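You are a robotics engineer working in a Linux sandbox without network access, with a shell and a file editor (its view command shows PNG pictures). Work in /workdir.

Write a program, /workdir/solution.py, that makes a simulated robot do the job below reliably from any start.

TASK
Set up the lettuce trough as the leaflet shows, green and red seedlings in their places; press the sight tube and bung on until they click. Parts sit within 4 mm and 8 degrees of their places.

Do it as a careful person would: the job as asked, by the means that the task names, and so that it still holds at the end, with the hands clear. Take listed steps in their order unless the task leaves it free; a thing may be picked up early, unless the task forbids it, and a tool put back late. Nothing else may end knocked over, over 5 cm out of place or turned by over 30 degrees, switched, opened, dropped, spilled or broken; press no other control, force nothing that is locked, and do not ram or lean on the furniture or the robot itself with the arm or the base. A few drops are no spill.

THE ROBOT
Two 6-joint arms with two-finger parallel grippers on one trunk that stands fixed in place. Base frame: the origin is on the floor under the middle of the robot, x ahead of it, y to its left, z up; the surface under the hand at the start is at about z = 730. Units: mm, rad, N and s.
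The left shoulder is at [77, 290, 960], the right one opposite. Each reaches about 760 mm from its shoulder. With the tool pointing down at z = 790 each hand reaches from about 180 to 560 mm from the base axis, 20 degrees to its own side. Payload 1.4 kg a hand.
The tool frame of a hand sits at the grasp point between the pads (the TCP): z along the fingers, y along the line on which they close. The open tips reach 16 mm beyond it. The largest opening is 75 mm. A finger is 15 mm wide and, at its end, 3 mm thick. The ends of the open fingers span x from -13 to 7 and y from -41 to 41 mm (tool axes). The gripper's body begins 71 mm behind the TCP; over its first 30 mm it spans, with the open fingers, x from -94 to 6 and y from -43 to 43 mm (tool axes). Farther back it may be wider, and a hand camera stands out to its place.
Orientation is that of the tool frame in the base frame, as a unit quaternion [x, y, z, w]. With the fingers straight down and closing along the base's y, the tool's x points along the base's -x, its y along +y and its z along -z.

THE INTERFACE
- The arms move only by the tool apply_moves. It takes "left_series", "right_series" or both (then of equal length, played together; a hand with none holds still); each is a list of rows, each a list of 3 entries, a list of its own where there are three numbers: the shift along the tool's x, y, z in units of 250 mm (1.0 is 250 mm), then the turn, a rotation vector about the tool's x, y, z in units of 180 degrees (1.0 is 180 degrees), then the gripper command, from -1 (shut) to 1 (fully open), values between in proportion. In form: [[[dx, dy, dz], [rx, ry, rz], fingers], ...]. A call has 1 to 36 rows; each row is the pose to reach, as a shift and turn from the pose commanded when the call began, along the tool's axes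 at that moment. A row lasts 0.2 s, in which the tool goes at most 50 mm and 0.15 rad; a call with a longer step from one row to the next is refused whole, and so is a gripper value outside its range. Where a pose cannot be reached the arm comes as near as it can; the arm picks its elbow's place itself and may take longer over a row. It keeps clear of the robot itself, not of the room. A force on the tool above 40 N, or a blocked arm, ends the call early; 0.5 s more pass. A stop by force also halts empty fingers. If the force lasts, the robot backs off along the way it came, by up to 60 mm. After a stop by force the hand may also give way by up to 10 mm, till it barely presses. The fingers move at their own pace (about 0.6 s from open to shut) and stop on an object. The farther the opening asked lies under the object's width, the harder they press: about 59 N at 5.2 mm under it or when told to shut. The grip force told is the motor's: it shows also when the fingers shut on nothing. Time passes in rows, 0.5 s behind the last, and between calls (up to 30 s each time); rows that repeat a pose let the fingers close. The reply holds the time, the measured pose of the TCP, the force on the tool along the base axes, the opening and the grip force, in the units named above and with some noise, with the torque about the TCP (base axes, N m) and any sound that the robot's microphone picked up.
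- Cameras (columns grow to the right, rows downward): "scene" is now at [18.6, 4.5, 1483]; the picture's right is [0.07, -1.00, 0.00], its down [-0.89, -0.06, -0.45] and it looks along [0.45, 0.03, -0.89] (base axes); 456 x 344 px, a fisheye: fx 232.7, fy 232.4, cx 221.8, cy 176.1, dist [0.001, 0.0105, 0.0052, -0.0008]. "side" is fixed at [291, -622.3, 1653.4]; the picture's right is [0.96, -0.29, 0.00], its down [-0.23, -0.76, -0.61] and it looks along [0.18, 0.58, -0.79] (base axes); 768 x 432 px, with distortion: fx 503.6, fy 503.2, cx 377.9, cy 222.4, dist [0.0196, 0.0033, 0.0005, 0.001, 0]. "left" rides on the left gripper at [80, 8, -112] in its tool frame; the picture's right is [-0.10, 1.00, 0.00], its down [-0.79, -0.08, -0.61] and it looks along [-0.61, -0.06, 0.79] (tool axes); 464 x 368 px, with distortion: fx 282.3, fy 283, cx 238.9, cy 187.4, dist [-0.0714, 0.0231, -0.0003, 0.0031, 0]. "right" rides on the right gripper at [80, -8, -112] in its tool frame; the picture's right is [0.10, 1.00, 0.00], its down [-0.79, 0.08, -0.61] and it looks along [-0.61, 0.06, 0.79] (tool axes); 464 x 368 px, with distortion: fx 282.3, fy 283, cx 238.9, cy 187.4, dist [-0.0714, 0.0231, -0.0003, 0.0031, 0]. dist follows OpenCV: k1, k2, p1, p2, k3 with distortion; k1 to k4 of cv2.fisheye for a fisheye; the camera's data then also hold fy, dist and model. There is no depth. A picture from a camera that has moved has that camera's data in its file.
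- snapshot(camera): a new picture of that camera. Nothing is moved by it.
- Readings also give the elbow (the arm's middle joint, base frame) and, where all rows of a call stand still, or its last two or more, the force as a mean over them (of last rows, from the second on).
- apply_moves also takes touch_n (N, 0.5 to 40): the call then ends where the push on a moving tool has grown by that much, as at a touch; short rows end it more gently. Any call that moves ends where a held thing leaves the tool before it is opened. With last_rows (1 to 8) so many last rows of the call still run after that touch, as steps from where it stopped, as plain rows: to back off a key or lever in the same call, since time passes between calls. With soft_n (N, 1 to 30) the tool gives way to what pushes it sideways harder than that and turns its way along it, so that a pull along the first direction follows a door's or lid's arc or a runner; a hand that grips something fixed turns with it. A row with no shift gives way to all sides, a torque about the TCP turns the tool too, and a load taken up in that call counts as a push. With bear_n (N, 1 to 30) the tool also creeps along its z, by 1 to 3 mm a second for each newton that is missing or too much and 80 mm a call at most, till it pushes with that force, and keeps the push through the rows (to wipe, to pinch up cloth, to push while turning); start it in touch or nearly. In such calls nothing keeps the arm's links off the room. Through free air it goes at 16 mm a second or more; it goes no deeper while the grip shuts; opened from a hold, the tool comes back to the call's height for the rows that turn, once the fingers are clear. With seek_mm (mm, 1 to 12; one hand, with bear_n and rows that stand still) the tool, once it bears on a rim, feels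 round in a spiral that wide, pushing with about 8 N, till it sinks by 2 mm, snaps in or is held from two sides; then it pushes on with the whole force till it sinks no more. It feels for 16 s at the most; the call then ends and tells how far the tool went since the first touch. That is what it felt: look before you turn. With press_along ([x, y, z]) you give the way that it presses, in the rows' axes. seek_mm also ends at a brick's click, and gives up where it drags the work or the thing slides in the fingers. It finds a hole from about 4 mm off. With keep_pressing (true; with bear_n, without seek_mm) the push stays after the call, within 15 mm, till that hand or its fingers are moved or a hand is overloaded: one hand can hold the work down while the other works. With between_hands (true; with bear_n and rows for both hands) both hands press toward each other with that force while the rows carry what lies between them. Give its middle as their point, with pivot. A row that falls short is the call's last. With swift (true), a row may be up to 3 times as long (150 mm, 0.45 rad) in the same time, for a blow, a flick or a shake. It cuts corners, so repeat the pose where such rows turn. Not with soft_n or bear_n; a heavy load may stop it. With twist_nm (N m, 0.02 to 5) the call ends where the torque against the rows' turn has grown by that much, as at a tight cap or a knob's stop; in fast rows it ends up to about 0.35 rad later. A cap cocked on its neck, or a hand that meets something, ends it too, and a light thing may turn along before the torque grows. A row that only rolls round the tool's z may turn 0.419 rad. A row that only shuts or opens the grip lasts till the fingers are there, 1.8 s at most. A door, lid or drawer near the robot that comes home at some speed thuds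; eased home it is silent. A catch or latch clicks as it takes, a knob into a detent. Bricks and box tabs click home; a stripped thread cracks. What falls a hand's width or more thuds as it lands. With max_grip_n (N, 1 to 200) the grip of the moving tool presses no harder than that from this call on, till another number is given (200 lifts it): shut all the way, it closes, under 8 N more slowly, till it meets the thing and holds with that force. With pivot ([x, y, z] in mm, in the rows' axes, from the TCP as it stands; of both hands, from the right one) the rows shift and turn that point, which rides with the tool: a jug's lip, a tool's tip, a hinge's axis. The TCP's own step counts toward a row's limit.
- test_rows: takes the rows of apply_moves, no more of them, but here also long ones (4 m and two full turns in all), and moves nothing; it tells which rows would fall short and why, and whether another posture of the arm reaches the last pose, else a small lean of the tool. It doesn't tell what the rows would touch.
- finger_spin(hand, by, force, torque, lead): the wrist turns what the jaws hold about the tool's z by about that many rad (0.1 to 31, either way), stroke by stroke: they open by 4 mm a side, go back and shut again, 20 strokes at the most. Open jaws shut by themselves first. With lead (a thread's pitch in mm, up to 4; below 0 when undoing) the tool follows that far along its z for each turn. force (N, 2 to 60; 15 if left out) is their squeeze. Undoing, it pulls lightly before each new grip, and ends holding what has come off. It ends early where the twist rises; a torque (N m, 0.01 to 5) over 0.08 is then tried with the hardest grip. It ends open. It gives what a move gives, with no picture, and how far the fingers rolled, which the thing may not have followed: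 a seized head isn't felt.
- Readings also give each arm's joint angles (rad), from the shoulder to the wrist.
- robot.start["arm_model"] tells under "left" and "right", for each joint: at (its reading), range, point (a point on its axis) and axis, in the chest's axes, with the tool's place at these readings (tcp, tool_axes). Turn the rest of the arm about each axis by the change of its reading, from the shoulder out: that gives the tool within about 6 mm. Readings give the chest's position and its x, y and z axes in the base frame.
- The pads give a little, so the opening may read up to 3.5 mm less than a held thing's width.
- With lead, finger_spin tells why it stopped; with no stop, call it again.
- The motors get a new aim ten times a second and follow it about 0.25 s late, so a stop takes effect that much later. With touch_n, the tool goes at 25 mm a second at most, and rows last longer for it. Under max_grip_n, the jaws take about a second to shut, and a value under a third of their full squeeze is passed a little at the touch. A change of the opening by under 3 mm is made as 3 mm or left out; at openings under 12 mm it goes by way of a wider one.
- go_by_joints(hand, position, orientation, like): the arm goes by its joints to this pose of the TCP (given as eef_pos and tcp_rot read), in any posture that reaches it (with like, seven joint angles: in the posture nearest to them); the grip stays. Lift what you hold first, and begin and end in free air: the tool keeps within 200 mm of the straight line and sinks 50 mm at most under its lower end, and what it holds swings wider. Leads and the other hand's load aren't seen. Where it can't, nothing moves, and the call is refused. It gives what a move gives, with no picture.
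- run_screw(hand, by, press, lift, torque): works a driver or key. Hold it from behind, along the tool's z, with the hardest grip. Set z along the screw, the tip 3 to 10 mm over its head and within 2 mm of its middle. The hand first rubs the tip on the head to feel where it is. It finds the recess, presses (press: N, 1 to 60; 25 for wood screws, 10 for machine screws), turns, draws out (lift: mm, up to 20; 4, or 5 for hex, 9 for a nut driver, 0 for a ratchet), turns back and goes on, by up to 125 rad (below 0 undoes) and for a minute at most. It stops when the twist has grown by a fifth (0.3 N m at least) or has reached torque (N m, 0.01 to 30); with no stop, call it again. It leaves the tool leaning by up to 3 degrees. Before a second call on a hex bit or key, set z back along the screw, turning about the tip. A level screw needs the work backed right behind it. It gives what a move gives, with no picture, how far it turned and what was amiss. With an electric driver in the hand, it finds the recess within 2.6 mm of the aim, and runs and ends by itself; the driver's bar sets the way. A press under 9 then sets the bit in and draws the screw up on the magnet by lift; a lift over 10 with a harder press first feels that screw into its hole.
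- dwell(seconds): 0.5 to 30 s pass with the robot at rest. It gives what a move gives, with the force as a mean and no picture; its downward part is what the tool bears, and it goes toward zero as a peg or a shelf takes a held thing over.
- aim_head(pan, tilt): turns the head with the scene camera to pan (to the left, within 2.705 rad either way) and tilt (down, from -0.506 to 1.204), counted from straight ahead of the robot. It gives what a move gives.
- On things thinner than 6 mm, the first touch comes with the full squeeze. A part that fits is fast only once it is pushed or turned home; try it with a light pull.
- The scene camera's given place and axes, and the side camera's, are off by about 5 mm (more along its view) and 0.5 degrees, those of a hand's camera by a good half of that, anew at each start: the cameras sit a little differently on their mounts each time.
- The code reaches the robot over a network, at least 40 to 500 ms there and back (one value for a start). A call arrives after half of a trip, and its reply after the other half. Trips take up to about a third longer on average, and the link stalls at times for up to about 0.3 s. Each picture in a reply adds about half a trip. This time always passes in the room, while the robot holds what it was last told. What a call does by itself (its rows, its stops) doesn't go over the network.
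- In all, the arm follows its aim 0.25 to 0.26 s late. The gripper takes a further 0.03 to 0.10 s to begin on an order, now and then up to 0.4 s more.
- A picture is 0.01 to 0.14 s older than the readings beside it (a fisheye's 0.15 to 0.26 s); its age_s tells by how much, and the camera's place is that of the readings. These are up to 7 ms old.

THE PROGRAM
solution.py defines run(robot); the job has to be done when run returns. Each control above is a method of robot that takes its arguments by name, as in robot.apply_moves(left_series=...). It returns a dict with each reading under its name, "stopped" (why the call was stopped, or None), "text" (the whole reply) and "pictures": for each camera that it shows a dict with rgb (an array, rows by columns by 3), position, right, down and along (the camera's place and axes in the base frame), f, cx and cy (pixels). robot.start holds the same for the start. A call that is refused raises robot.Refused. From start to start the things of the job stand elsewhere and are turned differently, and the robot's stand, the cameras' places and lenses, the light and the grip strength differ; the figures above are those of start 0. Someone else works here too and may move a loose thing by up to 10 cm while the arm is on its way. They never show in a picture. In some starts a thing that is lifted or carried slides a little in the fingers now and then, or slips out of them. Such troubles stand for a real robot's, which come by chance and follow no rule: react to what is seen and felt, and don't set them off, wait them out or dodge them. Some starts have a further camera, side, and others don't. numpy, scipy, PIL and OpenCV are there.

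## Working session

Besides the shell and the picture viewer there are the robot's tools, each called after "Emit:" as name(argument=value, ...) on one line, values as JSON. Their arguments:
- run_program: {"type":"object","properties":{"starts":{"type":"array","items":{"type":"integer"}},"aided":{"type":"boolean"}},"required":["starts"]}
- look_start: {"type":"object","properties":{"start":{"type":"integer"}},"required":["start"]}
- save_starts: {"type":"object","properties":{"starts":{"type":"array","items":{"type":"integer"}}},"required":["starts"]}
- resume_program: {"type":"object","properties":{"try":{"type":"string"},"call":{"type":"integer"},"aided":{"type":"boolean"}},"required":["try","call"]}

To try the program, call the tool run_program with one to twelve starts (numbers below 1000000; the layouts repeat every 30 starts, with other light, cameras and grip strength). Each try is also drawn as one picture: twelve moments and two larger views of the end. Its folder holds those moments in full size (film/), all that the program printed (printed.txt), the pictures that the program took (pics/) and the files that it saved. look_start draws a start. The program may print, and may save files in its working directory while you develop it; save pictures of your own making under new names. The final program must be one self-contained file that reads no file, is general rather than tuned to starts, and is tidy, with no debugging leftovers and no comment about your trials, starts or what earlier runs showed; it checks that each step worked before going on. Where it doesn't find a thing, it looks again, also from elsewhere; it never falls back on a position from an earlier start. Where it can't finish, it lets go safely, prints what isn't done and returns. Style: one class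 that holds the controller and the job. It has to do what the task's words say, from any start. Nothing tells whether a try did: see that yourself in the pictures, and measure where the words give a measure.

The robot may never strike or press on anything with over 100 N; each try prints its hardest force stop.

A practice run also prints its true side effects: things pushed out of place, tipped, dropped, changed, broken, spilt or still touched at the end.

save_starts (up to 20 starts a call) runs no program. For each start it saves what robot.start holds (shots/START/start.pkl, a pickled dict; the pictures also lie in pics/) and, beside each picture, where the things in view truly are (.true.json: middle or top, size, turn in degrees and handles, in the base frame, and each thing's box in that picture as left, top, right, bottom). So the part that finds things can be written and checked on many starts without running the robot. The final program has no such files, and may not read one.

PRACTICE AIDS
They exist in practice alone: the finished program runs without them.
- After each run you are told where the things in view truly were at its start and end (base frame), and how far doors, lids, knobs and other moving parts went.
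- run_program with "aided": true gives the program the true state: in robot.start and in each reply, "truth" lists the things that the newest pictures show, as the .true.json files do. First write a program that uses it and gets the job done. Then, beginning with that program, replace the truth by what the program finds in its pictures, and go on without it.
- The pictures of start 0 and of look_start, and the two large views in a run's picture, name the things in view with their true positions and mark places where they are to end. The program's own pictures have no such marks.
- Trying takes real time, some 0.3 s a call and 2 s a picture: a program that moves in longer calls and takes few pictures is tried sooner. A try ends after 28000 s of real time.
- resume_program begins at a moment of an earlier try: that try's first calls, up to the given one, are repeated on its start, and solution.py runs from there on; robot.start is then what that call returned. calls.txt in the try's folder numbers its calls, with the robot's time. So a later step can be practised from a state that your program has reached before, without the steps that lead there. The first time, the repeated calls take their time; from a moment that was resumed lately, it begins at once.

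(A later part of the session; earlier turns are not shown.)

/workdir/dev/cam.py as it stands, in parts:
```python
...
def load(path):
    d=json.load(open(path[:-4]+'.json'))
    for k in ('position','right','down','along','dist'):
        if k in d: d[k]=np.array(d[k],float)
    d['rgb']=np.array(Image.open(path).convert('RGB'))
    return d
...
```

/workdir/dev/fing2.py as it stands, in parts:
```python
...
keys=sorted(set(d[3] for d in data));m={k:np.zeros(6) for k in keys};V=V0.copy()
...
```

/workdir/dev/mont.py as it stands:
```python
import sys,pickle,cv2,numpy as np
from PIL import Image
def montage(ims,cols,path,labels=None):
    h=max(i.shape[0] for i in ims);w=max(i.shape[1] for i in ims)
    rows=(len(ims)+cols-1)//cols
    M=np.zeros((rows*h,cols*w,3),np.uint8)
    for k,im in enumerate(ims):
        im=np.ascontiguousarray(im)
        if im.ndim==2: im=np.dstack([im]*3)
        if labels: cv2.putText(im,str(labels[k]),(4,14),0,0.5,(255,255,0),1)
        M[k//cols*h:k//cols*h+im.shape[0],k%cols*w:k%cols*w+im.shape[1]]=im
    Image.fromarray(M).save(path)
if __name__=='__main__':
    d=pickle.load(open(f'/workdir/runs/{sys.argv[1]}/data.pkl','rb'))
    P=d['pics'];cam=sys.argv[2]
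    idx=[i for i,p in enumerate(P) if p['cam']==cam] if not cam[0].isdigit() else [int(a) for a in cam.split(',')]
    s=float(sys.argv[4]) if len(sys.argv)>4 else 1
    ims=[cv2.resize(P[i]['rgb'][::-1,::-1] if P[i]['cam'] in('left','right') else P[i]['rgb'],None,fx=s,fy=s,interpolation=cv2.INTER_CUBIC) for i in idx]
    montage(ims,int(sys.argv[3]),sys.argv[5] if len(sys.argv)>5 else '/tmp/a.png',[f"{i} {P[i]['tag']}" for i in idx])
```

```bash
cd /workdir; cat dev/kin.py dev/cam.py dev/rig.py solution.py
```

```text
import numpy as np, pickle
from scipy.spatial.transform import Rotation as Rot
J=[0,1,3,4,5,6]
def rv(v): return Rot.from_rotvec(v).as_matrix()
class Arm:
    def __init__(s,start,side):
        m=start['arm_model'][side]
        A=np.array(start['chest axes']).T; c=np.array(start['chest position'])
        s.at=np.array(m['at'])[J]; s.rng=np.array(m['range'])[J]
        s.pt=np.array(m['point'])[J]@A.T+c; s.ax=np.array(m['axis'])[J]@A.T
        s.ax/=np.linalg.norm(s.ax,axis=1)[:,None]
        s.p0=A@np.array(m['tcp'])+c; s.R0=Rot.from_matrix(A@np.array(m['tool_axes']).T).as_matrix()
    def fk(s,q,full=False):
        R=np.eye(3);t=np.zeros(3);P=[];X=[]
        for i in range(6):
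            P.append(R@s.pt[i]+t);X.append(R@s.ax[i])
            Ri=rv(s.ax[i]*(q[i]-s.at[i]))
            t=t+R@(s.pt[i]-Ri@s.pt[i]);R=R@Ri
        p=R@s.p0+t;R=R@s.R0
        return (p,R,np.array(P),np.array(X)) if full else (p,R)
    def ik(s,p,R,q0=None):
        q=s.at.copy() if q0 is None else np.array(q0,float)
        for it in range(100):
            pp,RR,P,X=s.fk(q,True)
            e=np.r_[p-pp,200*Rot.from_matrix(R@RR.T).as_rotvec()]
            if np.abs(e).max()<0.05:break
            Jm=np.vstack([np.cross(X,pp-P).T,200*X.T])
            dq=np.linalg.solve(Jm.T@Jm+np.eye(6)*25,Jm.T@e)
            dq*=min(1,0.3/np.abs(dq).max())
            q=np.clip(q+dq,s.rng[:,0],s.rng[:,1])
        return q,np.linalg.norm(e)
DOWN=np.diag([-1.,1,-1])
def ori(yaw=0,tilt=0,roll=0):
    # yaw about base z, tilt forward (fingers point forward), roll about tool z ; degrees
    return rv([0,0,np.radians(yaw)])@rv([0,-np.radians(tilt),0])@DOWN@rv([0,0,np.radians(roll)])
if __name__=='__main__':
    st=pickle.load(open('/workdir/shots/0/start.pkl','rb'))
    np.set_printoptions(precision=2,suppress=True,linewidth=150)
    L=Arm(st,'left');R=Arm(st,'right')
    for name,A,p,yaws in [('float',R,[645,-205,815],[0,10]),('tube',R,[645,-280,775],[0]),('seed',R,[545,-355,770],[0]),('seed',R,[545,-205,770],[0]),('bung',L,[645,265,750],[0]),('cup',L,[545,415,780],[0]),('lidL',L,[662,30,765],[0,-24,-90]),('lidR',R,[662,30,765],[0,29,90]),('hole far L',L,[525,-20,850],[0,-35]),('hole far R',R,[525,140,850],[0,43]),('hole near R',R,[455,140,850],[0,43])]:
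        for y in yaws:
            for t in range(0,60,5):
                q,e=A.ik(np.array(p,float),ori(y,t))
                if e<0.5:
                    print(name,'yaw',y,'min tilt',t,q);break
            else: print(name,y,'no')
import numpy as np, cv2, json, pickle
from PIL import Image
def load(path):
    d=json.load(open(path[:-4]+'.json'))
    for k in ('position','right','down','along','dist'):
        if k in d: d[k]=np.array(d[k],float)
    d['rgb']=np.array(Image.open(path).convert('RGB'))
    return d
def camR(p):
    R=np.array([p['right'],p['down'],p['along']]).T
    u,_,vt=np.linalg.svd(R);return u@vt
def projc(p,Xc):
    x=Xc[...,0]/Xc[...,2];y=Xc[...,1]/Xc[...,2];d=p['dist']
    r2=x*x+y*y
    if p['model']=='fisheye':
        r=np.sqrt(r2)+1e-12;th=np.arctan(r);t2=th*th
        s=th*(1+t2*(d[0]+t2*(d[1]+t2*(d[2]+t2*d[3]))))/r
        xd,yd=x*s,y*s
    else:
        s=1+r2*(d[0]+r2*(d[1]+r2*d[4]))
        xd=x*s+2*d[2]*x*y+d[3]*(r2+2*x*x);yd=y*s+d[2]*(r2+2*y*y)+2*d[3]*x*y
    return np.stack([p['f']*xd+p['cx'],p['fy']*yd+p['cy']],-1)
def proj(p,X,R=None,t=None):
    R=camR(p) if R is None else R;t=p['position'] if t is None else t
    return projc(p,(np.asarray(X,float)-t)@R)
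def rayc(p,uv):
    uv=np.asarray(uv,float).reshape(-1,1,2)
    K=np.array([[p['f'],0,p['cx']],[0,p['fy'],p['cy']],[0,0,1]])
    n=cv2.fisheye.undistortPoints(uv,K,p['dist']) if p['model']=='fisheye' else cv2.undistortPointsIter(uv,K,p['dist'],None,None,(3,30,1e-9))
    n=n.reshape(-1,2);r=np.c_[n,np.ones(len(n))]
    return r/np.linalg.norm(r,axis=1)[:,None]
def ray(p,uv): return rayc(p,uv)@camR(p).T
def onz(p,uv,z):
    r=ray(p,uv);return p['position']+r*((z-p['position'][2])/r[:,2])[:,None]
def tri(obs):
    A=np.zeros((3,3));b=np.zeros(3)
    for p,uv in obs:
        r=ray(p,uv)[0];M=np.eye(3)-np.outer(r,r);A+=M;b+=M@p['position']
    return np.linalg.solve(A,b)
def rectify(p,o,ex,ey,w,h,s=1.0,R=None,t=None):
    u,v=np.meshgrid(np.arange(int(w*s))/s,np.arange(int(h*s))/s)
    X=np.array(o)+u[...,None]*np.array(ex)+v[...,None]*np.array(ey)
    m=proj(p,X,R,t).astype(np.float32)
    return cv2.remap(p['rgb'],m[...,0],m[...,1],cv2.INTER_CUBIC)
import numpy as np, pickle, time
from scipy.spatial.transform import Rotation as Rot
from kin import *
class Rig:
    def __init__(s,robot):
        s.robot=robot;s.r=robot.start
        s.arm={h:Arm(robot.start,h) for h in('left','right')}
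        s.cmd={h:s.pose(h) for h in s.arm}
        s.grip={h:1.0 for h in s.arm}
        s.log=[];s.pics=[]
        s.start={k:v for k,v in robot.start.items()}
    def pose(s,h): return np.array(s.r[h+'_eef_pos'],float),Rot.from_quat(s.r[h+'_tcp_rot']).as_matrix()
    def q(s,h): return np.array(s.r[h+'_joint angles'])[J]
    def rows(s,h,poses,grip=None,**kw):
        if grip is not None: s.grip[h]=grip
        for i in range(0,len(poses),36):
            p0,R0=s.cmd[h];ch=poses[i:i+36]
            rows=[[(R0.T@(p-p0)/250).tolist(),(Rot.from_matrix(R0.T@R).as_rotvec()/np.pi).tolist(),float(s.grip[h])] for p,R in ch]
            s.r=s.robot.apply_moves(**{h+'_series':rows},**kw)
            s.cmd[h]=ch[-1]
            s.log.append(dict(h=h,poses=ch,kw=kw,grip=s.grip[h],r={k:v for k,v in s.r.items() if k!='pictures'}))
            if s.r['stopped']: print('STOP',s.r['stopped']);break
        return s.r
    def line(s,a,b,step=40,turn=0.12):
        w=Rot.from_matrix(a[1].T@b[1]).as_rotvec()
        n=max(1,int(np.ceil(max(np.linalg.norm(b[0]-a[0])/step,np.linalg.norm(w)/turn))))
        return [(a[0]+(b[0]-a[0])*k/n,a[1]@rv(w*k/n)) for k in range(1,n+1)]
    def go(s,h,p,R=None,hold=2,step=40,grip=None,**kw):
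        b=(np.array(p,float),s.cmd[h][1] if R is None else R)
        q,e=s.arm[h].ik(b[0],b[1],s.q(h))
        if e>1: print('unreachable',h,p,e);return None
        return s.rows(h,s.line(s.cmd[h],b,step)+[b]*hold,grip,**kw)
    def snap(s,c,tag=''):
        p=s.robot.snapshot(camera=c)['pictures'][c]
        s.pics.append(dict(p,cam=c,tag=tag,r={k:v for k,v in s.r.items() if k!='pictures'},cmd=dict(s.cmd)));return p
    def save(s):
        pickle.dump(dict(log=s.log,pics=s.pics,start=s.start),open('data.pkl','wb'))
    def report(s,h,tag=''):
        p,R=s.pose(h);c,C=s.cmd[h];qc,e=s.arm[h].ik(c,C,s.q(h))
        np.set_printoptions(precision=1,suppress=True,linewidth=170)
        print(tag,h,'t',s.r['time'],'cmd',c,'dp',p-c,'dR',np.degrees(Rot.from_matrix(R@C.T).as_rotvec()),'dq(mrad)',(s.q(h)-qc)*1000,'F',s.r[h+'_wrist_force'],'w',s.r[h+'_gripper_width'])
import sys
sys.path.insert(0,'/workdir/dev')
from rig import *
def run(robot):
    t0=time.time()
    g=Rig(robot)
    np.set_printoptions(precision=1,suppress=True,linewidth=190)
    K=np.array([80,80,80,10,10,10.])
    for h,p,y,t in(('right',[690,-350,800],0,40),('left',[600,215,800],-10,30)):
        A=g.arm[h]
        g.go(h,[p[0]-100,p[1],900],ori(y,t),grip=-1);g.snap('side')
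        g.go(h,[p[0],p[1],880],ori(y,t))
        if h=='right': p=[660,-370,800]
        else: p=[640,230,800]
        g.go(h,[p[0],p[1],860],ori(y,t));g.go(h,p,ori(y,t));g.snap('side')
        g.go(h,[p[0],p[1],738],ori(y,t),step=8);g.report(h)
        q0=g.q(h);pp,R,P,X=A.fk(q0,True);tip=pp+R@[4,0,15]
        Jv=np.cross(X,tip-P)/1000
        print('J',Jv[:,2]*1000)
        for F in(0,2,4,6,8,10,12,8,4,0):
            q=q0+Jv@[0,0,-F]/K
            g.rows(h,g.line(g.cmd[h],A.fk(q),15,.05)+[A.fk(q)]*4)
            print(h,F,'dq',(q-g.q(h))*1000,'moved',(g.q(h)-q0)*1000,g.pose(h)[0]-pp,g.r.get(h+'_mean force'),g.r[h+'_ft_torque'],g.r['stopped'])
            if g.r['stopped']: print(g.r['text']);break
            if F in(0,12): g.snap(h,str(F))
        g.go(h,[p[0],p[1],870],ori(y,t));g.report(h)
        g.go(h,[250,450 if h=='left' else -450,980],ori(0,0),grip=1);g.report(h)
    g.save();print(time.time()-t0,g.r['time'])
```

```bash
cd /workdir; cat dev/vis0.py dev/ba.py
```

```text
import numpy as np, cv2
from scipy.spatial import ConvexHull
from scipy.spatial.transform import Rotation as Rot
from cam import projc, camR
def rv(v): return Rot.from_rotvec(v).as_matrix()
def T(p=(0,0,0),R=None):
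    M=np.eye(4);M[:3,3]=p
    if R is not None:M[:3,:3]=R
    return M
def inv(M): return T(-M[:3,:3].T@M[:3,3],M[:3,:3].T)
def ap(M,X): return X@M[:3,:3].T+M[:3,3]
def ex(v): return T(v[:3],rv(v[3:]))
def lg(M): return np.r_[M[:3,3],Rot.from_matrix(M[:3,:3]).as_rotvec()]
BRIGHT=np.array([1,1,1.])/3;DARK=-BRIGHT
RED=np.array([1,-.5,-.5]);BLUE=np.array([-.7,-.3,1]);ORANGE=np.array([.7,0,-.7]);TEAL=np.array([-1,.4,.6])*1.5;BROWN=np.array([.2,-.5,-.7]);SLATE=np.array([-.5,-.7,.2])
def circle(r,z,x=0,y=0,n=24):
    a=np.arange(n)*2*np.pi/n;r=r*(1+(np.pi/n)**2/3)
    return np.c_[x+r*np.cos(a),y+r*np.sin(a),np.full(n,z)]
def lathe(prof,x=0,y=0,n=24): return np.vstack([circle(r,z,x,y,n) for r,z in prof])
def box(x,y,z): return np.array([[a,b,c] for a in x for b in y for c in z],float)
def rrect(a,b,r,z):
    out=[]
    for k,(sx,sy) in enumerate([(1,1),(-1,1),(-1,-1),(1,-1)]):
        t=k*np.pi/2+np.linspace(0,np.pi/2,4)
        out.append(np.c_[sx*(a-r)+r*np.cos(t),sy*(b-r)+r*np.sin(t),np.full(4,z)])
    return np.vstack(out)
class Shape:
    def __init__(s,fast=False): s.V=np.zeros((0,3));s.hulls=[];s.blocks=[];s.curves=[];s.fast=fast
    def add(s,V):
        i=np.arange(len(V))+len(s.V);s.V=np.vstack([s.V,V]);return i
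    def solid(s,V,cue=None,block=True,name=''):
        if cue is not None: s.hulls.append((s.add(V),cue,len(s.blocks) if block else -1,name))
        if block and not s.fast:
            E=np.unique(ConvexHull(V).equations.round(4),axis=0);c=V.mean(0)
            s.blocks.append((E,c,np.linalg.norm(V-c,axis=1).max()))
    def curve(s,V,cue,mode='all',name=''):
        # closed, counter-clockwise about z; cue tells the inside from the outside
        s.curves.append((s.add(V),cue,mode,name))
D0=dict(lz=10,lt=4,hx=43,hy0=100,hp=78,hr=22.5,fx=-30,fy=-122,fr=14,sx=30,sy=-122,sr=5.5,so=9,sz=16,hl=30,hw=5,hc=0,hz=33,la=82,lb=152,
    ta=80,tb=150,tz=68,tr=7,rz=17,ri=15,ro=19,rx=30,ry=-122,ma=150,mb=440,
    fr0=13,fh=33,fs=3,ft=88,tur=12,tuh=46,tuc=40,tub=5,pr0=13,pr1=16,ph=46,pr2=13,ph2=50,cr=25,ch=45,ch0=37,cr1=21,cr0=16,cri=19.5,br=18,bh=22,bh0=8,bs=13)
def shapes(d,fast=False):
    S={};g=type('o',(),d)
    s=S['lid']=Shape(fast)
    s.solid(box((-g.la,g.la),(-g.lb,g.lb),(g.lz-g.lt,g.lz)))
    s.curve(box((-g.la,g.la),(-g.lb,g.lb),(g.lz,))[[0,2,3,1]],BRIGHT,'far','edge')
    s.curve(box((-g.la,g.la),(-g.lb,g.lb),(g.lz-g.lt/2,))[[0,2,3,1]],BRIGHT,'nearband','edgeb')
    for x,y,r in [(a*g.hx,g.hy0-k*g.hp,g.hr) for a in(-1,1) for k in range(3)]+[(g.fx,g.fy,g.fr)]:
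        s.curve(circle(r,g.lz,x,y),DARK,'near','hole')
        s.curve(circle(r,g.lz-g.lt/2,x,y),DARK,'farband','holeb')
    s.curve(circle(g.sr,g.sz,g.sx,g.sy),DARK,'all','spigot')
    s.solid(lathe([(g.so,g.lz),(g.so,g.sz)],g.sx,g.sy,12))
    s.solid(box((-g.hw,g.hw),(g.hc-g.hl,g.hc+g.hl),(g.lz,g.hz)))
    s=S['trough']=Shape(fast)
    s.solid(np.vstack([rrect(g.ta,g.tb,g.tr,0),rrect(g.ta,g.tb,g.tr,g.tz)]),SLATE,False,'out')
    for k in(-1,1):
        s.solid(box((k*(g.ta-3),k*g.ta),(-g.tb+3,g.tb-3),(0,g.tz)));s.solid(box((-g.ta+3,g.ta-3),(k*(g.tb-3),k*g.tb),(0,g.tz)))
    s.curve(circle(g.ro,g.rz,g.rx,g.ry),BRIGHT,'all','ringo');s.curve(circle(g.ri,g.rz,g.rx,g.ry),DARK,'all','ringi')
    s=S['mat']=Shape(fast)
    s.curve(box((-g.ma,g.ma),(-g.mb,g.mb),(0,))[[0,2,3,1]],TEAL,'all','mat')
    s=S['float']=Shape(fast)
    s.solid(lathe([(g.fr0-1,0),(g.fr0,1),(g.fr0,g.fh-2),(g.fr0-2,g.fh)]),np.array([.8,.2,0]),name='body')
    s.solid(lathe([(g.fs,g.fh),(g.fs,g.ft-4),(.8,g.ft)],n=12),RED,name='stem')
    s=S['tube']=Shape(fast)
    s.solid(lathe([(g.tur,g.tuc),(g.tur,g.tuh-2),(g.tur-2,g.tuh)]),BLUE,name='cap')
    s.solid(lathe([(g.tur,0),(g.tur,g.tub)]),BLUE,name='foot')
    s.solid(lathe([(g.tur-1,g.tub),(g.tur-1,g.tuc)]))
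    s=S['seedling']=Shape(fast)
    s.solid(lathe([(g.pr0,0),(g.pr1,g.ph),(g.pr2,g.ph2)]),BROWN,name='plug')
    s.solid(lathe([(5,g.ph2+1),(14,60),(14,68),(5,77)],n=8))
    s=S['cup']=Shape(fast)
    s.solid(lathe([(g.cr,g.ch0),(g.cr,g.ch-1),(g.cr-1,g.ch)]),DARK,name='rim')
    s.solid(lathe([(g.cr0,0),(g.cr1,g.ch0)]),DARK,name='basket')
    s=S['bung']=Shape(fast)
    s.solid(lathe([(g.br,g.bh0),(g.br,g.bh-2),(g.br-2,g.bh)]),ORANGE,name='cap')
    s.solid(lathe([(g.bs,0),(g.bs,g.bh0)]))
    return S
def samples(sh,M,f,gap=5.):
    """M: shape->camera. returns i,j,frac,normal sign is left-of-edge"""
    Vc=ap(M,sh.V);eye=inv(M)[:3,3];out=[]
    for idx,cue,own,name in sh.hulls:
        X=Vc[idx]
        if X[:,2].max()<20: continue
        # silhouette on a plane facing the eye
        c=X.mean(0);c/=np.linalg.norm(c);a=np.cross([0,1,0],c);a/=np.linalg.norm(a);B=np.array([a,np.cross(c,a),c]);Y=X@B.T
        if Y[:,2].min()<5: continue
        h=idx[cv2.convexHull((Y[:,:2]/Y[:,2:]*1000).astype(np.float32),returnPoints=False)[:,0]]
        out.append((h,np.roll(h,-1),cue,own,1.,name,True))
    for idx,cue,mode,name in sh.curves:
        i,j=idx,np.roll(idx,-1);t=sh.V[j]-sh.V[i];n=np.c_[t[:,1],-t[:,0]];e=(eye-(sh.V[i]+sh.V[j])/2)
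        facing=(n*e[:,:2]).sum(1)/np.linalg.norm(n,axis=1)/np.linalg.norm(e,axis=1)
        k={'all':facing>-2,'near':facing>-.1,'far':facing<.05,'nearband':facing>=.05,'farband':facing<-.25}[mode]
        out.append((j[k],i[k],cue,-2,.3 if 'band' in mode else 1.,name,False))
    I=[];Jx=[];F=[];C=[];O=[];W=[];N=[]
    for i,j,cue,own,w,name,_ in out:
        if not len(i): continue
        L=np.linalg.norm(np.cross(Vc[i],Vc[j]),axis=1)/np.linalg.norm(Vc[i],axis=1)/np.linalg.norm(Vc[j],axis=1)*f/gap
        cum=np.r_[0,np.cumsum(L)];n=max(int(cum[-1]),3);u=(np.arange(n)+.5)*cum[-1]/n
        k=np.searchsorted(cum,u)-1
        I.append(i[k]);Jx.append(j[k]);F.append((u-cum[k])/L[k]);C.append(np.tile(cue,(n,1)));O.append(np.full(n,own));W.append(np.full(n,w));N+= [name]*n
    if not I: return None
    return dict(i=np.concatenate(I),j=np.concatenate(Jx),f=np.concatenate(F),cue=np.vstack(C),own=np.concatenate(O),w=np.concatenate(W),name=np.array(N))
def pts(V,s): return V[s['i']]*(1-s['f'][:,None])+V[s['j']]*s['f'][:,None]
def hits(block,eye,X,reach,grow):
    E,c,r=block;d=X-eye;L=np.linalg.norm(d,axis=1);d=d/L[:,None]
    out=np.zeros(len(X),bool);m=np.flatnonzero(np.linalg.norm(np.cross(c-eye,d),axis=1)<r+grow+1)
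    if len(m):
        den=d[m]@E[:,:3].T;num=grow-E[:,3]-E[:,:3]@eye
        with np.errstate(divide='ignore',invalid='ignore'): t=num/den
        lo=np.where(den<0,t,0).max(1);hi=np.where(den>0,t,1e9).min(1)
        out[m]=(lo<hi)&(lo<L[m]+(reach[m] if np.ndim(reach) else reach))
    return out
def view(pic,C,things,S,extra=(),gap=5.):
    """things: list of (kind, pose). C camera pose in the world"""
    h,w=pic['rgb'].shape[:2];res=[];Ci=inv(C)
    for k,(kind,M) in enumerate(things):
        sh=S[kind];s=samples(sh,Ci@M,pic['f'],gap)
        if s is None: continue
        X=ap(M,pts(sh.V,s));Xc=ap(Ci,X);t=(sh.V[s['j']]-sh.V[s['i']])@(Ci@M)[:3,:3].T
        ok=(Xc[:,2]>25)&(np.hypot(Xc[:,0],Xc[:,1])<1.4*Xc[:,2]);Xc[~ok]=[0,0,1e3]
        uv=projc(pic,Xc);tt=projc(pic,Xc+t/np.linalg.norm(t,axis=1)[:,None]*.1)-uv
        s['n']=np.c_[tt[:,1],-tt[:,0]]/(np.linalg.norm(tt,axis=1)[:,None]+1e-12)
        ok&=(uv[:,0]>4)&(uv[:,0]<w-5)&(uv[:,1]>4)&(uv[:,1]<h-5)
        s['uv']=uv;s['X']=X;s['k']=np.full(len(X),k)
        res.append({a:b[ok] for a,b in s.items()})
    s={a:np.concatenate([r[a] for r in res]) for a in res[0]}
    ok=np.ones(len(s['k']),bool)
    for k,(kind,M) in enumerate(list(things)+list(extra)):
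        Mi=inv(M);eye=ap(Mi,C[:3,3]);X=ap(Mi,s['X']);mine=s['k']==k
        for b,blk in enumerate(S[kind].blocks):
            ok&=~(hits(blk,eye,X,-1.,1.5)&~mine)
            if mine.any():
                m=np.flatnonzero(mine&(s['own']!=b))
                through=(s['own'][m]>=0)&(kind not in('float',))
                ok[m]&=~hits(blk,eye,X[m],np.where(through,100,-9.),0. if kind!='trough' else -.7)
    return {a:b[ok] for a,b in s.items()}
def search(img,s,rng):
    """offset of the best edge along each normal"""
    o=np.arange(-rng-1.5,rng+1.6,.5);n=s['n'];t=np.c_[-n[:,1],n[:,0]];pr=0
    for a in(-1,0,1):
        m=(s['uv'][:,None]+o[None,:,None]*n[:,None]+a*t[:,None]).astype(np.float32)
        pr=pr+cv2.remap(img,m[...,0],m[...,1],cv2.INTER_LINEAR,borderMode=cv2.BORDER_REPLICATE)/3
    v=(pr*s['cue'][:,None]).sum(2);g=(v[:,:-4]-v[:,4:]+v[:,1:-3]-v[:,3:-1])/2;oo=o[2:-2]
    lum=pr.mean(2);rel=g/(lum[:,2:-2]+20)
    sc=np.minimum(rel,.25)+.3*rel
    pk=np.zeros_like(g,bool);pk[:,1:-1]=(g[:,1:-1]>=g[:,:-2])&(g[:,1:-1]>g[:,2:])
    sc=np.where(pk,sc*np.exp(-.5*(oo/rng)**2),-1)
    k=np.clip(sc.argmax(1),1,len(oo)-2);r=np.arange(len(k))
    a,b,c=g[r,k-1],g[r,k],g[r,k+1]
    off=oo[k]+.5*np.clip(.5*(a-c)/np.minimum(a-2*b+c,-1e-6),-1,1)
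    return off,np.where(sc[r,k]>0,rel[r,k],0)
def draw(pic,s,sc=2,off=None,ok=None,flip=True):
    im=cv2.resize(pic['rgb'],None,fx=sc,fy=sc,interpolation=cv2.INTER_CUBIC)
    for k,(u,n) in enumerate(zip(s['uv'],s['n'])):
        a=((u+.5)*sc-.5)*16
        cv2.circle(im,tuple(a.astype(int)),14,(255,255,0) if ok is None or ok[k] else (255,0,255),-1,cv2.LINE_AA,4)
        if off is None: cv2.line(im,tuple(a.astype(int)),tuple((a+n*16*3).astype(int)),(0,255,0),1,cv2.LINE_AA,4)
    return im[::-1,::-1] if flip else im
def layout0():
    L=[('trough',T([488,30,739])),('lid',T([662,30,739])),('mat',T([575,30,739])),('float',T([645,-205,739])),('tube',T([645,-280,739])),('bung',T([645,290,739]))]
    L+=[('cup',T([x,y,739])) for x in(465,545) for y in(265,340,415)]+[('seedling',T([x,y,739])) for x in(465,545) for y in(-205,-280,-355)]
    return L
from vis0 import *
from mont import montage
import pickle,time,sys
def gmask(P,cam):
    A=np.array([p['rgb'] for p in P if p['cam']==cam]).astype(float).mean(3)
    m=(np.percentile(A,90,axis=0)<(118 if cam=='right' else 135)).astype(np.uint8)
    m=cv2.morphologyEx(m,cv2.MORPH_CLOSE,np.ones((9,9)));m=cv2.morphologyEx(m,cv2.MORPH_OPEN,np.ones((3,3)))
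    n,l=cv2.connectedComponents(m);m=(l==l[360,230]).astype(np.uint8);m[325:]=1
    return cv2.dilate(m,np.ones((11,11)))
def vis(p,C,L,S,gap=5):
    s=view(p,C,L,S,gap=gap)
    if 'mask' in p:
        ok=p['mask'][s['uv'][:,1].astype(int),s['uv'][:,0].astype(int)]==0
        s={a:b[ok] for a,b in s.items()}
    return s
def jcam(p,C,s):
    Xc=ap(inv(C),s['X']);Jm=[]
    for k in range(6):
        v=np.zeros(6);v[k]=.01 if k<3 else 1e-4
        Jm.append(((projc(p,ap(inv(ex(v)),Xc))-s['uv'])*s['n']).sum(1)/v[k])
    return np.array(Jm).T
def track(p,C,L,S,rngs=(10,6,4,3,2,2),prior=None):
    img=p['rgb'].astype(np.float32);C0=C if prior is None else prior
    for rng in rngs:
        s=vis(p,C,L,S);off,q=search(img,s,rng);Jm=jcam(p,C,s);w0=s['w']*np.clip(q/.1,0,1)*(q>.03);dx=np.zeros(6)
        Pi=np.diag([1/15**2]*3+[1/.07**2]*3);e=lg(inv(C0)@C)
        for it in range(5):
            r=off-Jm@dx;w=w0/(1+(r/(rng*.25))**2)**2 if it else w0/(1+(r/rng)**2)
            w=w/(rng*.5)**2
            dx=np.linalg.solve(Jm.T@(Jm*w[:,None])+Pi,Jm.T@(w*off)-Pi@e)
        C=C@ex(dx)
    return C,(w0*(np.abs(r)<1)).sum()/s['w'].sum()
def coarse(p,C,L,S):
    best=[];img=p['rgb'].astype(np.float32);img=cv2.GaussianBlur(np.log(img+20),(0,0),1.5)
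    s=vis(p,C,L,S);Xc=ap(inv(C),s['X'])
    for roll in np.radians([-4,-2,0,2,4]):
      for a in np.radians(np.arange(-6,6.1,.6)):
        U=np.array([projc(p,Xc@rv([a,b,roll])) for b in np.radians(np.arange(-6,6.1,.6))])
        A=(U-2.5*s['n']).astype(np.float32);B=(U+2.5*s['n']).astype(np.float32)
        g=((cv2.remap(img,A[...,0],A[...,1],1,borderMode=1)-cv2.remap(img,B[...,0],B[...,1],1,borderMode=1))*s['cue']).sum(2)
        sc=(np.clip(g,-.1,.25)*s['w']).sum(1);k=sc.argmax();best.append((sc[k],a,np.radians(-6+.6*k),roll))
    best.sort(reverse=True)
    return max((track(p,C@T(R=rv(b[1:])),L,S,prior=C) for b in best[:4]),key=lambda x:x[1])
def bundle(P,Cs,L,d,free,freeobj,rng):
    S=shapes(d);Sd=[shapes({**d,k:d[k]+.01},True) for k in free]
    n=len(free)+2*len(freeobj);blocks=[]
    for p,C in zip(P,Cs):
        s=vis(p,C,L,S,3);off,q=search(p['rgb'].astype(np.float32),s,rng);Ci=inv(C)
        Jg=np.zeros((len(off),n))
        for k,(kind,M) in enumerate(L):
            m=s['k']==k
            if not m.any(): continue
            sm={a:b[m] for a,b in s.items()}
            for j,Sj in enumerate(Sd):
                if np.abs(Sj[kind].V-S[kind].V).max()>0: Jg[m,j]=((projc(p,ap(Ci@M,pts(Sj[kind].V,sm)))-sm['uv'])*sm['n']).sum(1)/.01
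            if k in freeobj:
                for a in range(2): Jg[m,len(free)+2*freeobj.index(k)+a]=((projc(p,ap(Ci,sm['X']+np.eye(3)[a]*.01))-sm['uv'])*sm['n']).sum(1)/.01
        blocks.append((s,off,s['w']*np.clip(q/.1,0,1)*(q>.03),jcam(p,C,s),Jg))
    x=np.zeros(n+6*len(P))
    for it in range(6):
        H=np.diag([1/2.**2]*n+([1/10**2]*3+[1/.05**2]*3)*len(P));b=np.zeros(len(x));rs=[]
        for k,(s,off,w0,Jc,Jg) in enumerate(blocks):
            idx=np.r_[np.arange(n),n+6*k+np.arange(6)];Jm=np.c_[Jg,Jc];r=off-Jm@x[idx]
            w=w0/(1+(r/(rng*.35))**2)**2 if it else w0/(1+(r/rng)**2)
            H[np.ix_(idx,idx)]+=Jm.T@(Jm*w[:,None]);b[idx]+=Jm.T@(w*off);rs.append(r[w0>.2])
        x=np.linalg.solve(H,b)
    d={**d,**{k:d[k]+x[j] for j,k in enumerate(free)}};L=list(L)
    for j,k in enumerate(freeobj): L[k]=(L[k][0],T([*x[len(free)+2*j:][:2],0])@L[k][1])
    print('median |r|',np.median(np.abs(np.concatenate(rs))))
    return [C@ex(x[n+6*k:][:6]) for k,C in enumerate(Cs)],L,d,dict(zip(free,np.sqrt(np.diag(np.linalg.inv(H)))))
if __name__=='__main__':
    P=pickle.load(open('/workdir/runs/005_start8/data.pkl','rb'))['pics']
    for c in('left','right'):
        m=gmask(P,c)
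        for p in P:
            if p['cam']==c:p['mask']=m
    P=[p for i,p in enumerate(P) if i<2 or p['cam']!='side']
    d=dict(D0,ma=175,mb=435);L=layout0();L[2]=('mat',T([575,20,739]));S=shapes(d);Cs=[]
    for p in P:
        C0=T(p['position'],camR(p));C,sc=coarse(p,C0,L,S);Cs.append(C)
    free=[k for k in d if k not in('hc','hl','hw','hz','so','la','lb','ta','tb','bs')]
    for rng in(6,6,5,5,4,4,3,3,2,2,2):
        Cs,L,d,sd=bundle(P,Cs,L,d,free,[2,5],rng)
        if rng==5:
            S=shapes(d);Cs=[coarse(p,T(p['position'],camR(p)),L,S)[0] for p in P]
    print(' '.join('%s=%.1f(%.1f)'%(k,d[k],sd[k]) for k in free));print(L[2][1][:3,3],L[5][1][:3,3])
    S=shapes(d);np.set_printoptions(precision=1,suppress=True)
    for p,C in zip(P,Cs):
        C0=T(p['position'],camR(p));print(p['cam'],C[:3,3]-C0[:3,3],np.degrees(lg(C@inv(C0))[3:]),round(track(p,C,L,S,(2,))[1],2))
    pickle.dump((P,Cs,L,d),open('ba1.pkl','wb'))
```

View /workdir/start0/pics/000_side.png

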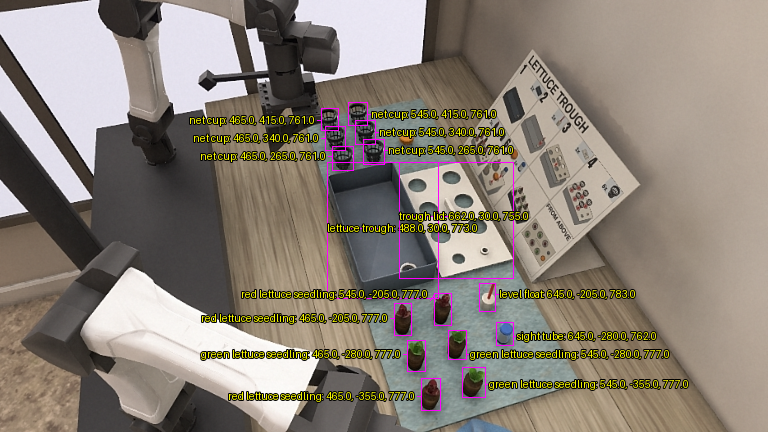

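```bash
cd /workdir; cat dev/armfit.py dev/fing2.py dev/col.py dev/mont.py; cat shots/0/pics/*scene.true.json | head -c 2500; python3 - <<'E'
import pickle
st=pickle.load(open('/workdir/shots/0/start.pkl','rb'))
print(st.keys()); print(st['arm_model']['left']); print({k:v for k,v in st['pictures']['left'].items() if k!='rgb'})
E
```

```text
from ba import *
from kin import Arm,J
from scipy.optimize import least_squares
np.set_printoptions(precision=2,suppress=True,linewidth=170)
P,Cs,L,d=pickle.load(open('ba1.pkl','rb'));S=shapes(d)
D=pickle.load(open('/workdir/runs/005_start8/data.pkl','rb'))
def info(p,C):
    s=vis(p,C,L,S);off,q=search(p['rgb'].astype(np.float32),s,2);Jm=jcam(p,C,s);w=s['w']*np.clip(q/.1,0,1)*(q>.03)*(np.abs(off)<1)
    return Jm.T@(Jm*w[:,None])/.7**2
def torque(A,q):
    p,R,Pj,X=A.fk(q,True)
    ms=[(1.5,(Pj[1]+Pj[2])/2,1),(1.0,(Pj[2]+Pj[3])/2,2),(.45,(Pj[3]+Pj[4])/2,3),(.4,Pj[5],4),(.6,Pj[5]+R[:,2]*50,5)]
    return np.array([sum(X[j]@np.cross(c-Pj[j],[0,0,-9.81e-3*m]) for m,c,l in ms if l>=j) for j in range(6)])
for h in('right','left'):
    A=Arm(D['start'],h);rows=[]
    for p,C in zip(P,Cs):
        if p['cam']!=h: continue
        r=p['r'];q=np.array(r[h+'_joint angles'])[J];Tt=T(r[h+'_eef_pos'],Rot.from_quat(r[h+'_tcp_rot']).as_matrix());C0=T(p['position'],camR(p))
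        pp,R,Pj,X=A.fk(q,True);qc,_=A.ik(*p['cmd'][h],q)
        Cov=np.linalg.inv(info(p,C))+np.diag([.2**2]*3+[.001**2]*3)
        Rc=C0[:3,:3]
        Jq=np.vstack([(np.cross(X,C0[:3,3]-Pj)@Rc).T,(X@Rc).T])
        Jb=np.block([[Rc.T,(np.cross(np.eye(3),C0[:3,3]-Pj[0])@Rc).T],[np.zeros((3,3)),Rc.T]])
        rows.append(dict(e=lg(inv(C0)@C),W=np.linalg.cholesky(np.linalg.inv(Cov)).T,Jq=Jq,Jb=Jb,tau=torque(A,q),dq=qc-q,q=q,C0=C0,Tt=Tt,C=C,fk=pp-Tt[:3,3],sd=np.sqrt(np.diag(Cov))))
    rows=rows[:-1]
    print(h,'mount',lg(inv(rows[0]['Tt'])@rows[0]['C0']),lg(inv(rows[5]['Tt'])@rows[5]['C0']),'fk err',np.abs([r['fk'] for r in rows]).max(0))
    terms={'off':(lambda r:r['Jq'],[.05]*6),'mount':(lambda r:np.eye(6),[2]*3+[.005]*3),'flex':(lambda r:r['Jq']*r['tau'],[.003,.003,.005,.01,.01,.01]),'lash':(lambda r:r['Jq']*np.tanh(r['dq']/.003),[.01]*6),'gl':(lambda r:r['Jq']*np.tanh(r['tau']/.05),[.01]*6),'base':(lambda r:r['Jb'],[3]*3+[.01]*3),'gain':(lambda r:r['Jq']*(r['q']-rows[5]['q']),[.02]*6)}
    for use in(['off','mount'],['off','mount','flex'],['off','mount','flex','lash'],['off','mount','flex','gl'],['off','mount','flex','base'],['off','mount','flex','gain'],list(terms)):
        sd=np.concatenate([terms[u][1] for u in use]);B=[np.hstack([terms[u][0](r) for u in use]) for r in rows]
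        M=np.vstack([r['W']@b for r,b in zip(rows,B)]+[np.diag(1/sd)]);y=np.concatenate([r['W']@r['e'] for r in rows]+[0*sd])
        x=np.linalg.lstsq(M,y,rcond=None)[0];res=np.array([r['e']-b@x for r,b in zip(rows,B)])
        print(use,'chi2',round(((M@x-y)**2).sum()),'n',6*len(rows),'rms',np.sqrt((res**2).mean(0))*[1,1,1,57,57,57])
        if len(use) in(3,7):
            for k,u in enumerate(use): print('     ',u,x[6*k:6*k+6]*(np.array([1,1,1,1e3,1e3,1e3]) if u in('mount','base') else 1e3))
    print('sd',np.median([r['sd'] for r in rows],0)*[1,1,1,57,57,57])
    print('tcp err',np.array([(r['C']@inv(r['C0'])@r['Tt'])[:3,3]-r['Tt'][:3,3] for r in rows]).T)
from fing import *
# right hand; y counted from each pad's face
A=np.array([[-30,27,-68],[7.4,26,-63],[7,26.7,-53.5],[7,8.2,-13],[7.2,2.8,14.5],[6.8,.3,14.8],[-.5,0,12.5],[-12,0,5.8],[-27,0,-18],[-40,0,-40]])
B=np.array([[-38,0,-36],[-27,0,-18],[-12,0,5.8],[-.5,0,12.5],[6.8,-.3,14.8],[7.2,-2.8,14.5],[8,-6.3,-15],[8,-21.5,-51],[7,-23.7,-57],[6.5,-23.7,-71]])
Cc=np.array([[5.5,35.5,-68],[5.5,33.5,-63.5],[5.5,10,-63.5]])
V0=np.vstack([A,B,Cc]);sg=np.r_[np.ones(10),-np.ones(13)]
I=np.r_[0:9,10:19,20:22]
data=[]
for p in P: data.append((dict(p,rgb=p['rgb']),p['cam'],float(p['tag'][1:]),(3,p['cam'])))
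for run,st in(('005_start8',8),):
    for p in pickle.load(open(f'/workdir/runs/{run}/data.pkl','rb'))['pics'][2::3]:
        if p['cam']!='side': data.append((p,p['cam'],75,(st,p['cam'])))
for s in range(40):
    st=pickle.load(open(f'/workdir/shots/{s}/start.pkl','rb'))
    for h in('left','right'): data.append((st['pictures'][h],h,st[h+'_gripper_width'],(s,h)))
keys=sorted(set(d[3] for d in data));m={k:np.zeros(6) for k in keys};V=V0.copy()
def place(V,h,w):
    X=V+np.outer(sg,[0,w/2,0]);return X*[1,-1,1] if h=='left' else X
def samp(p,h,w,k):
    C=MOUNT[h]@ex(m[k]);X=place(V,h,w);U=projc(p,ap(inv(C),X));i=[];f=[]
    for a in I:
        if w<70 and a in(0,20,21) or w<50 and a in(8,10) or w<10 and a in(5,6,7,11,12,13): continue
        n=max(1,int(np.linalg.norm(U[a+1]-U[a])/4));i+=[a]*n;f+=list((np.arange(n)+.5)/n)
    s=dict(i=np.array(i),j=np.array(i)+1,f=np.array(f));s['X']=pts(X,s);s['uv']=projc(p,ap(inv(C),s['X']))
    t=U[s['j']]-U[s['i']];s['n']=np.c_[t[:,1],-t[:,0]]/np.linalg.norm(t,axis=1)[:,None]*(-1 if h=='right' else 1);s['cue']=np.tile(DARK,(len(i),1));return s,C
from ba import jcam
for rng in(12,12,8,8,6,5,4,3,3,2,2,2):
    n=V.size+6*len(keys);blocks=[]
    for p,h,w,k in data:
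        s,C=samp(p,h,w,k);off,q=search(p['rgb'].astype(np.float32),s,rng);Jc=jcam(p,C,s)
        G=-Jc[:,:3]@C[:3,:3].T*([1,-1,1] if h=='left' else 1);Jv=np.zeros((len(off),len(V),3));r_=np.arange(len(off))
        Jv[r_,s['i']]+=G*(1-s['f'][:,None]);Jv[r_,s['j']]+=G*s['f'][:,None]
        blocks.append((np.r_[np.arange(V.size),V.size+6*keys.index(k)+np.arange(6)],np.c_[Jv.reshape(len(off),-1),Jc],off,np.clip(q/.15,0,1)*(q>.04)))
    sdv=np.full(V.shape,1.5 if rng<7 else .01);sdv[6:14,1]=.02
    sd=np.r_[sdv.ravel(),np.tile([2,2,2,.005,.005,.005],len(keys))];x0=np.r_[(V-V0).ravel(),np.concatenate([m[k] for k in keys])];x=np.zeros(n)
    for it in range(5):
        H=np.diag(1/sd**2);b=-x0/sd**2;rs=[]
        for idx,Jm,off,w0 in blocks:
            r=off-Jm@x[idx];w=w0/(1+(r/(rng*(.35 if it else 1)))**2)**2/2
            H[np.ix_(idx,idx)]+=Jm.T@(Jm*w[:,None]);b[idx]+=Jm.T@(w*off);rs.append(r[w0>.5])
        x=np.linalg.solve(H,b)
    V+=x[:V.size].reshape(V.shape)
    for j,k in enumerate(keys): m[k]+=x[V.size+6*j:][:6]
    print(rng,np.median(np.abs(np.concatenate(rs))),len(np.concatenate(rs)))
print(V.round(1).tolist())
for h in('left','right'):
    M=np.array([m[k] for k in keys if k[1]==h])*[1,1,1,1e3,1e3,1e3];print(h,M.mean(0),M.std(0),np.abs(M).max(0));print(m[(8,h)]*[1,1,1,1e3,1e3,1e3])
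montage([draw(p,samp(p,h,w,k)[0],1.5)[:360] for p,h,w,k in [data[i] for i in(0,2,4,5,8,30)]],2,'/tmp/a.png')
from ba import *
import json,glob
np.set_printoptions(precision=2,suppress=True,linewidth=170)
_,_,L0,d=pickle.load(open('ba1.pkl','rb'));S=shapes(d)
def truth(s):
    th={}
    for f in glob.glob(f'/workdir/shots/{s}/pics/*.true.json'):
        for t in json.load(open(f))['things']: th[(t['name'],tuple(t['centre']))]=t
    return list(th.values())
def lay(s):
    th=truth(s);tr=[t for t in th if t['name']=='lettuce trough'][0]
    A=np.array([t['centre'][:2] for t in th if t['name']=='net cup']).mean(0)-np.array([t['centre'][:2] for t in th if 'seedling' in t['name']]).mean(0)
    M=T([*tr['centre'][:2],739],rv([0,0,np.arctan2(-A[0],A[1])]))@inv(T([488,30,739]))
    return [(k,M@m) for k,m in L0],M
if __name__=='__main__':
  probes={'mat':[[x,y,739] for x in(600,700,730) for y in(-380,-330,-160,230,380,430)],'lid':[[x,y,749] for x in (660,730) for y in(170,100,-40,-80)],'trough':[[x,y,742] for x in(490,520) for y in(-30,30,100)],'wall':[[565,y,780] for y in(-30,30,100)],
  'cup':[[x,y,750] for x in(465,545) for y in(265,340,415)],'plug':[[x,y,765] for x in(465,545) for y in(-205,-280,-355)],'red':[[465,-205,800],[545,-205,800],[465,-355,800]],'green':[[465,-280,800],[545,-280,800],[545,-355,800]],'bung':[[645,300,757]],'cap':[[645,-280,783]],'float':[[645,-205,755]],'stem':[[645,-205,800]],'wood':[[x,y,735] for x in(300,350) for y in(-100,0,100)]}
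  for cam in('scene','side'):
    R={k:[] for k in probes};mats=[]
    for s in range(40):
        st=pickle.load(open(f'/workdir/shots/{s}/start.pkl','rb'));p=st['pictures'][cam];L,M=lay(s)
        if st['left_eef_pos'][1]<300 or st['right_eef_pos'][1]>-300: continue
        C,sc=track(p,T(p['position'],camR(p)),L,S,(5,4,3,2,2))
        v={}
        for k,X in probes.items():
            u=projc(p,ap(inv(C)@M,np.array(X,float))).astype(np.float32)
            v[k]=np.log(np.median(cv2.remap(p['rgb'].astype(np.float32),u[None,:,0],u[None,:,1],1)[0],0)+8)
        for k in v:
            e=v[k]-v['mat'];R[k].append([e.mean(),e[0]-e[1],e[2]-e[1]])
        mats.append(np.exp(v['mat'])-8)
    print(cam,len(mats),'mat',np.min(mats,0),np.max(mats,0))
    for k in R: print('%7s'%k,np.median(R[k],0),np.percentile(R[k],8,0),np.percentile(R[k],92,0))
P=pickle.load(open('/workdir/runs/006_start3/data.pkl','rb'))['pics']
for p in P:
    h=p['cam'];r=p['r'];print(h,p['position'],r[h+'_eef_pos'],r[h+'_joint angles'],lg(inv(T(r[h+'_eef_pos'],Rot.from_quat(r[h+'_tcp_rot']).as_matrix()))@T(p['position'],camR(p)))[:3])
import sys,pickle,cv2,numpy as np
from PIL import Image
def montage(ims,cols,path,labels=None):
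    h=max(i.shape[0] for i in ims);w=max(i.shape[1] for i in ims)
    rows=(len(ims)+cols-1)//cols
    M=np.zeros((rows*h,cols*w,3),np.uint8)
    for k,im in enumerate(ims):
        im=np.ascontiguousarray(im)
        if im.ndim==2: im=np.dstack([im]*3)
        if labels: cv2.putText(im,str(labels[k]),(4,14),0,0.5,(255,255,0),1)
        M[k//cols*h:k//cols*h+im.shape[0],k%cols*w:k%cols*w+im.shape[1]]=im
    Image.fromarray(M).save(path)
if __name__=='__main__':
    d=pickle.load(open(f'/workdir/runs/{sys.argv[1]}/data.pkl','rb'))
    P=d['pics'];cam=sys.argv[2]
    idx=[i for i,p in enumerate(P) if p['cam']==cam] if not cam[0].isdigit() else [int(a) for a in cam.split(',')]
    s=float(sys.argv[4]) if len(sys.argv)>4 else 1
    ims=[cv2.resize(P[i]['rgb'][::-1,::-1] if P[i]['cam'] in('left','right') else P[i]['rgb'],None,fx=s,fy=s,interpolation=cv2.INTER_CUBIC) for i in idx]
    montage(ims,int(sys.argv[3]),sys.argv[5] if len(sys.argv)>5 else '/tmp/a.png',[f"{i} {P[i]['tag']}" for i in idx])
{"time_s": 0.0, "things": [{"name": "lettuce trough", "centre": [488.0, 30.0, 773.0], "size": [300.0, 160.0, 68.0], "yaw": -90.0, "tilt": 0, "foot_top_z": [739.0, 807.0], "box": [180, 126, 269, 175]}, {"name": "level float", "centre": [645.0, -205.0, 783.0], "size": [26.0, 26.0, 88.0], "yaw": -90.0, "tilt": 0, "foot_top_z": [739.0, 827.0], "box": [281, 112, 290, 129]}, {"name": "trough lid", "centre": [662.0, 30.0, 755.0], "size": [304.0, 164.0, 33.0], "yaw": -90.0, "tilt": 0, "foot_top_z": [739.0, 772.0], "box": [193, 102, 264, 129]}, {"name": "net cup", "centre": [465.0, 265.0, 761.0], "size": [51.0, 48.0, 45.0], "yaw": -90.0, "tilt": 0, "foot_top_z": [739.0, 784.0]}, {"name": "green lettuce seedling", "centre": [465.0, -280.0, 777.0], "size": [32.0, 32.0, 77.0], "yaw": -90.0, "tilt":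 0, "foot_top_z": [739.0, 816.0], "box": [302, 152, 315, 168]}, {"name": "net cup", "centre": [465.0, 340.0, 761.0], "size": [51.0, 48.0, 45.0], "yaw": -90.0, "tilt": 0, "foot_top_z": [739.0, 784.0], "box": [135, 143, 149, 158]}, {"name": "red lettuce seedling", "centre": [465.0, -205.0, 777.0], "size": [32.0, 32.0, 77.0], "yaw": -40.0, "tilt": 0, "foot_top_z": [739.0, 816.0], "box": [283, 150, 295, 166]}, {"name": "net cup", "centre": [465.0, 415.0, 761.0], "size": [51.0, 48.0, 45.0], "yaw": -90.0, "tilt": 0, "foot_top_z": [739.0, 784.0], "box": [119, 142, 132, 158]}, {"name": "green lettuce seedling", "centre": [545.0, -280.0, 777.0], "size": [32.0, 32.0, 77.0], "yaw": 10.0, "tilt": 0, "foot_top_z": [739.0, 816.0], "box": [300, 132, 313, 151]}, {"name": "net cup", "centre": [545.0, 265.0, 761.0], "size": [51.0, 48.0, 45.0], "yaw": -90.0, "tilt": 0, "foot_top_z": [739.0, 784.0]}, {"name": "red lettuce seedling", "centre": [465.0, -355.0, 777.0], "size": [32.0, 32.0, 77.0], "yaw": 60.0, "tilt": 0, "foot_top_z": [739.0, 816.0], "box": [320, 153, 334, 169]}, {"name": "net cup", "centre": [545.0, 340.0, 761.0], "size": [51.0, 48.0, 45.0], "yaw": -90.0, "tilt": 0, "foot_top_z": [739.0, 784.0], "box": [141, 127, 149, 139]}, {"name": "green lettuce seedling", "centre": [545.0, -355.0, 777.0], "size": [32.0, 32.0, 77.0], "yaw": 110.0, "tilt": 0, "foot_top_z": [739.0, 816.0], "box": [317, 134, 331, 152]}, {"name": "net cup", "centre": [545.0, 415.0, 761.0], "size": [51.0, 48.0, 45.0], "yaw": -90.0, "tilt": 0, "foot_top_z": [739.0, 784.0], "box": [123, 127, 137, 141]}, {"name": "red lettuce seedling", "centre": [545.0, -205.0, 777.0], "size": [32.0, 32.0, 77.0], "yaw": 160.0, "tilt":dict_keys(['stopped', 'text', 'time', 'left_eef_pos', 'left_tcp_rot', 'left_wrist_force', 'left_ft_torque',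 'left_gripper_width', 'left_grasp_force', 'left_joint angles', 'left_elbow', 'right_eef_pos', 'right_tcp_rot', 'right_wrist_force', 'right_ft_torque', 'right_gripper_width', 'right_grasp_force', 'right_joint angles', 'right_elbow', 'chest position', 'chest axes', 'head pan, tilt', 'pictures', 'arm_model'])
{'at': [0.51958, 0.23422, 0.0, 1.46992, 1.43082, 1.56067, 0.50929], 'range': [[-2.58309, 3.01942], [-1.53589, 2.05949], [0.0, 0.0], [0.03491, 3.05433], [-1.53589, 1.53589], [0.03491, 3.10669], [-2.05949, 2.05949]], 'point': [[60.0, 300.0, -40.9], [77.3, 290.0, 0.0], [77.3, 290.0, 0.0], [130.6, 259.6, 256.8], [348.3, 135.1, 283.6], [383.0, 115.3, 209.9], [348.7, 134.5, 174.3]], 'axis': [[0.0, 0.0, -1.0], [0.4965, 0.868, 0.0], [0.0, 0.0, 0.0], [0.4965, 0.868, 0.0], [0.4965, 0.868, 0.0], [0.868, -0.4965, 0.0064], [-0.0006, 0.0119, 0.9999]], 'slides': [False, False, False, False, False, False, False], 'tcp': [304.8, 133.3, 43.3], 'tool_axes': [[-0.9999, 0.0104, -0.0007], [0.0104, 0.9999, -0.0119], [0.0006, -0.0119, -0.9999]]}
{'position': array([ 224.6,  143.6, 1115.9]), 'right': array([ 0.1074,  0.9942, -0.0107]), 'down': array([ 0.7858, -0.0782,  0.6135]), 'along': array([ 0.6091, -0.0743, -0.7896]), 'f': 282.3, 'cx': 238.9, 'cy': 187.4, 'fy': 283.0, 'dist': array([-0.0714,  0.0231, -0.0003,  0.0031,  0.    ]), 'model': 'radial', 'age_s': 0.041}
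```

```bash
cd /workdir/dev; python3 - <<'E'
import pickle,numpy as np
np.set_printoptions(precision=0,suppress=True)
for r in ('004_start2','005_start8','008_start8'):
    P=pickle.load(open(f'/workdir/runs/{r}/data.pkl','rb'))['pics']
    print(r,[(i,p['cam'],p['tag'],p['position'].round().tolist()) for i,p in enumerate(P) if p['cam']!='left'])
E
python3 mont.py 008_start8 side 2 1.0
```

```text
Traceback (most recent call last):
  File "<stdin>", line 4, in <module>
FileNotFoundError: [Errno 2] No such file or directory: '/workdir/runs/004_start2/data.pkl'
```

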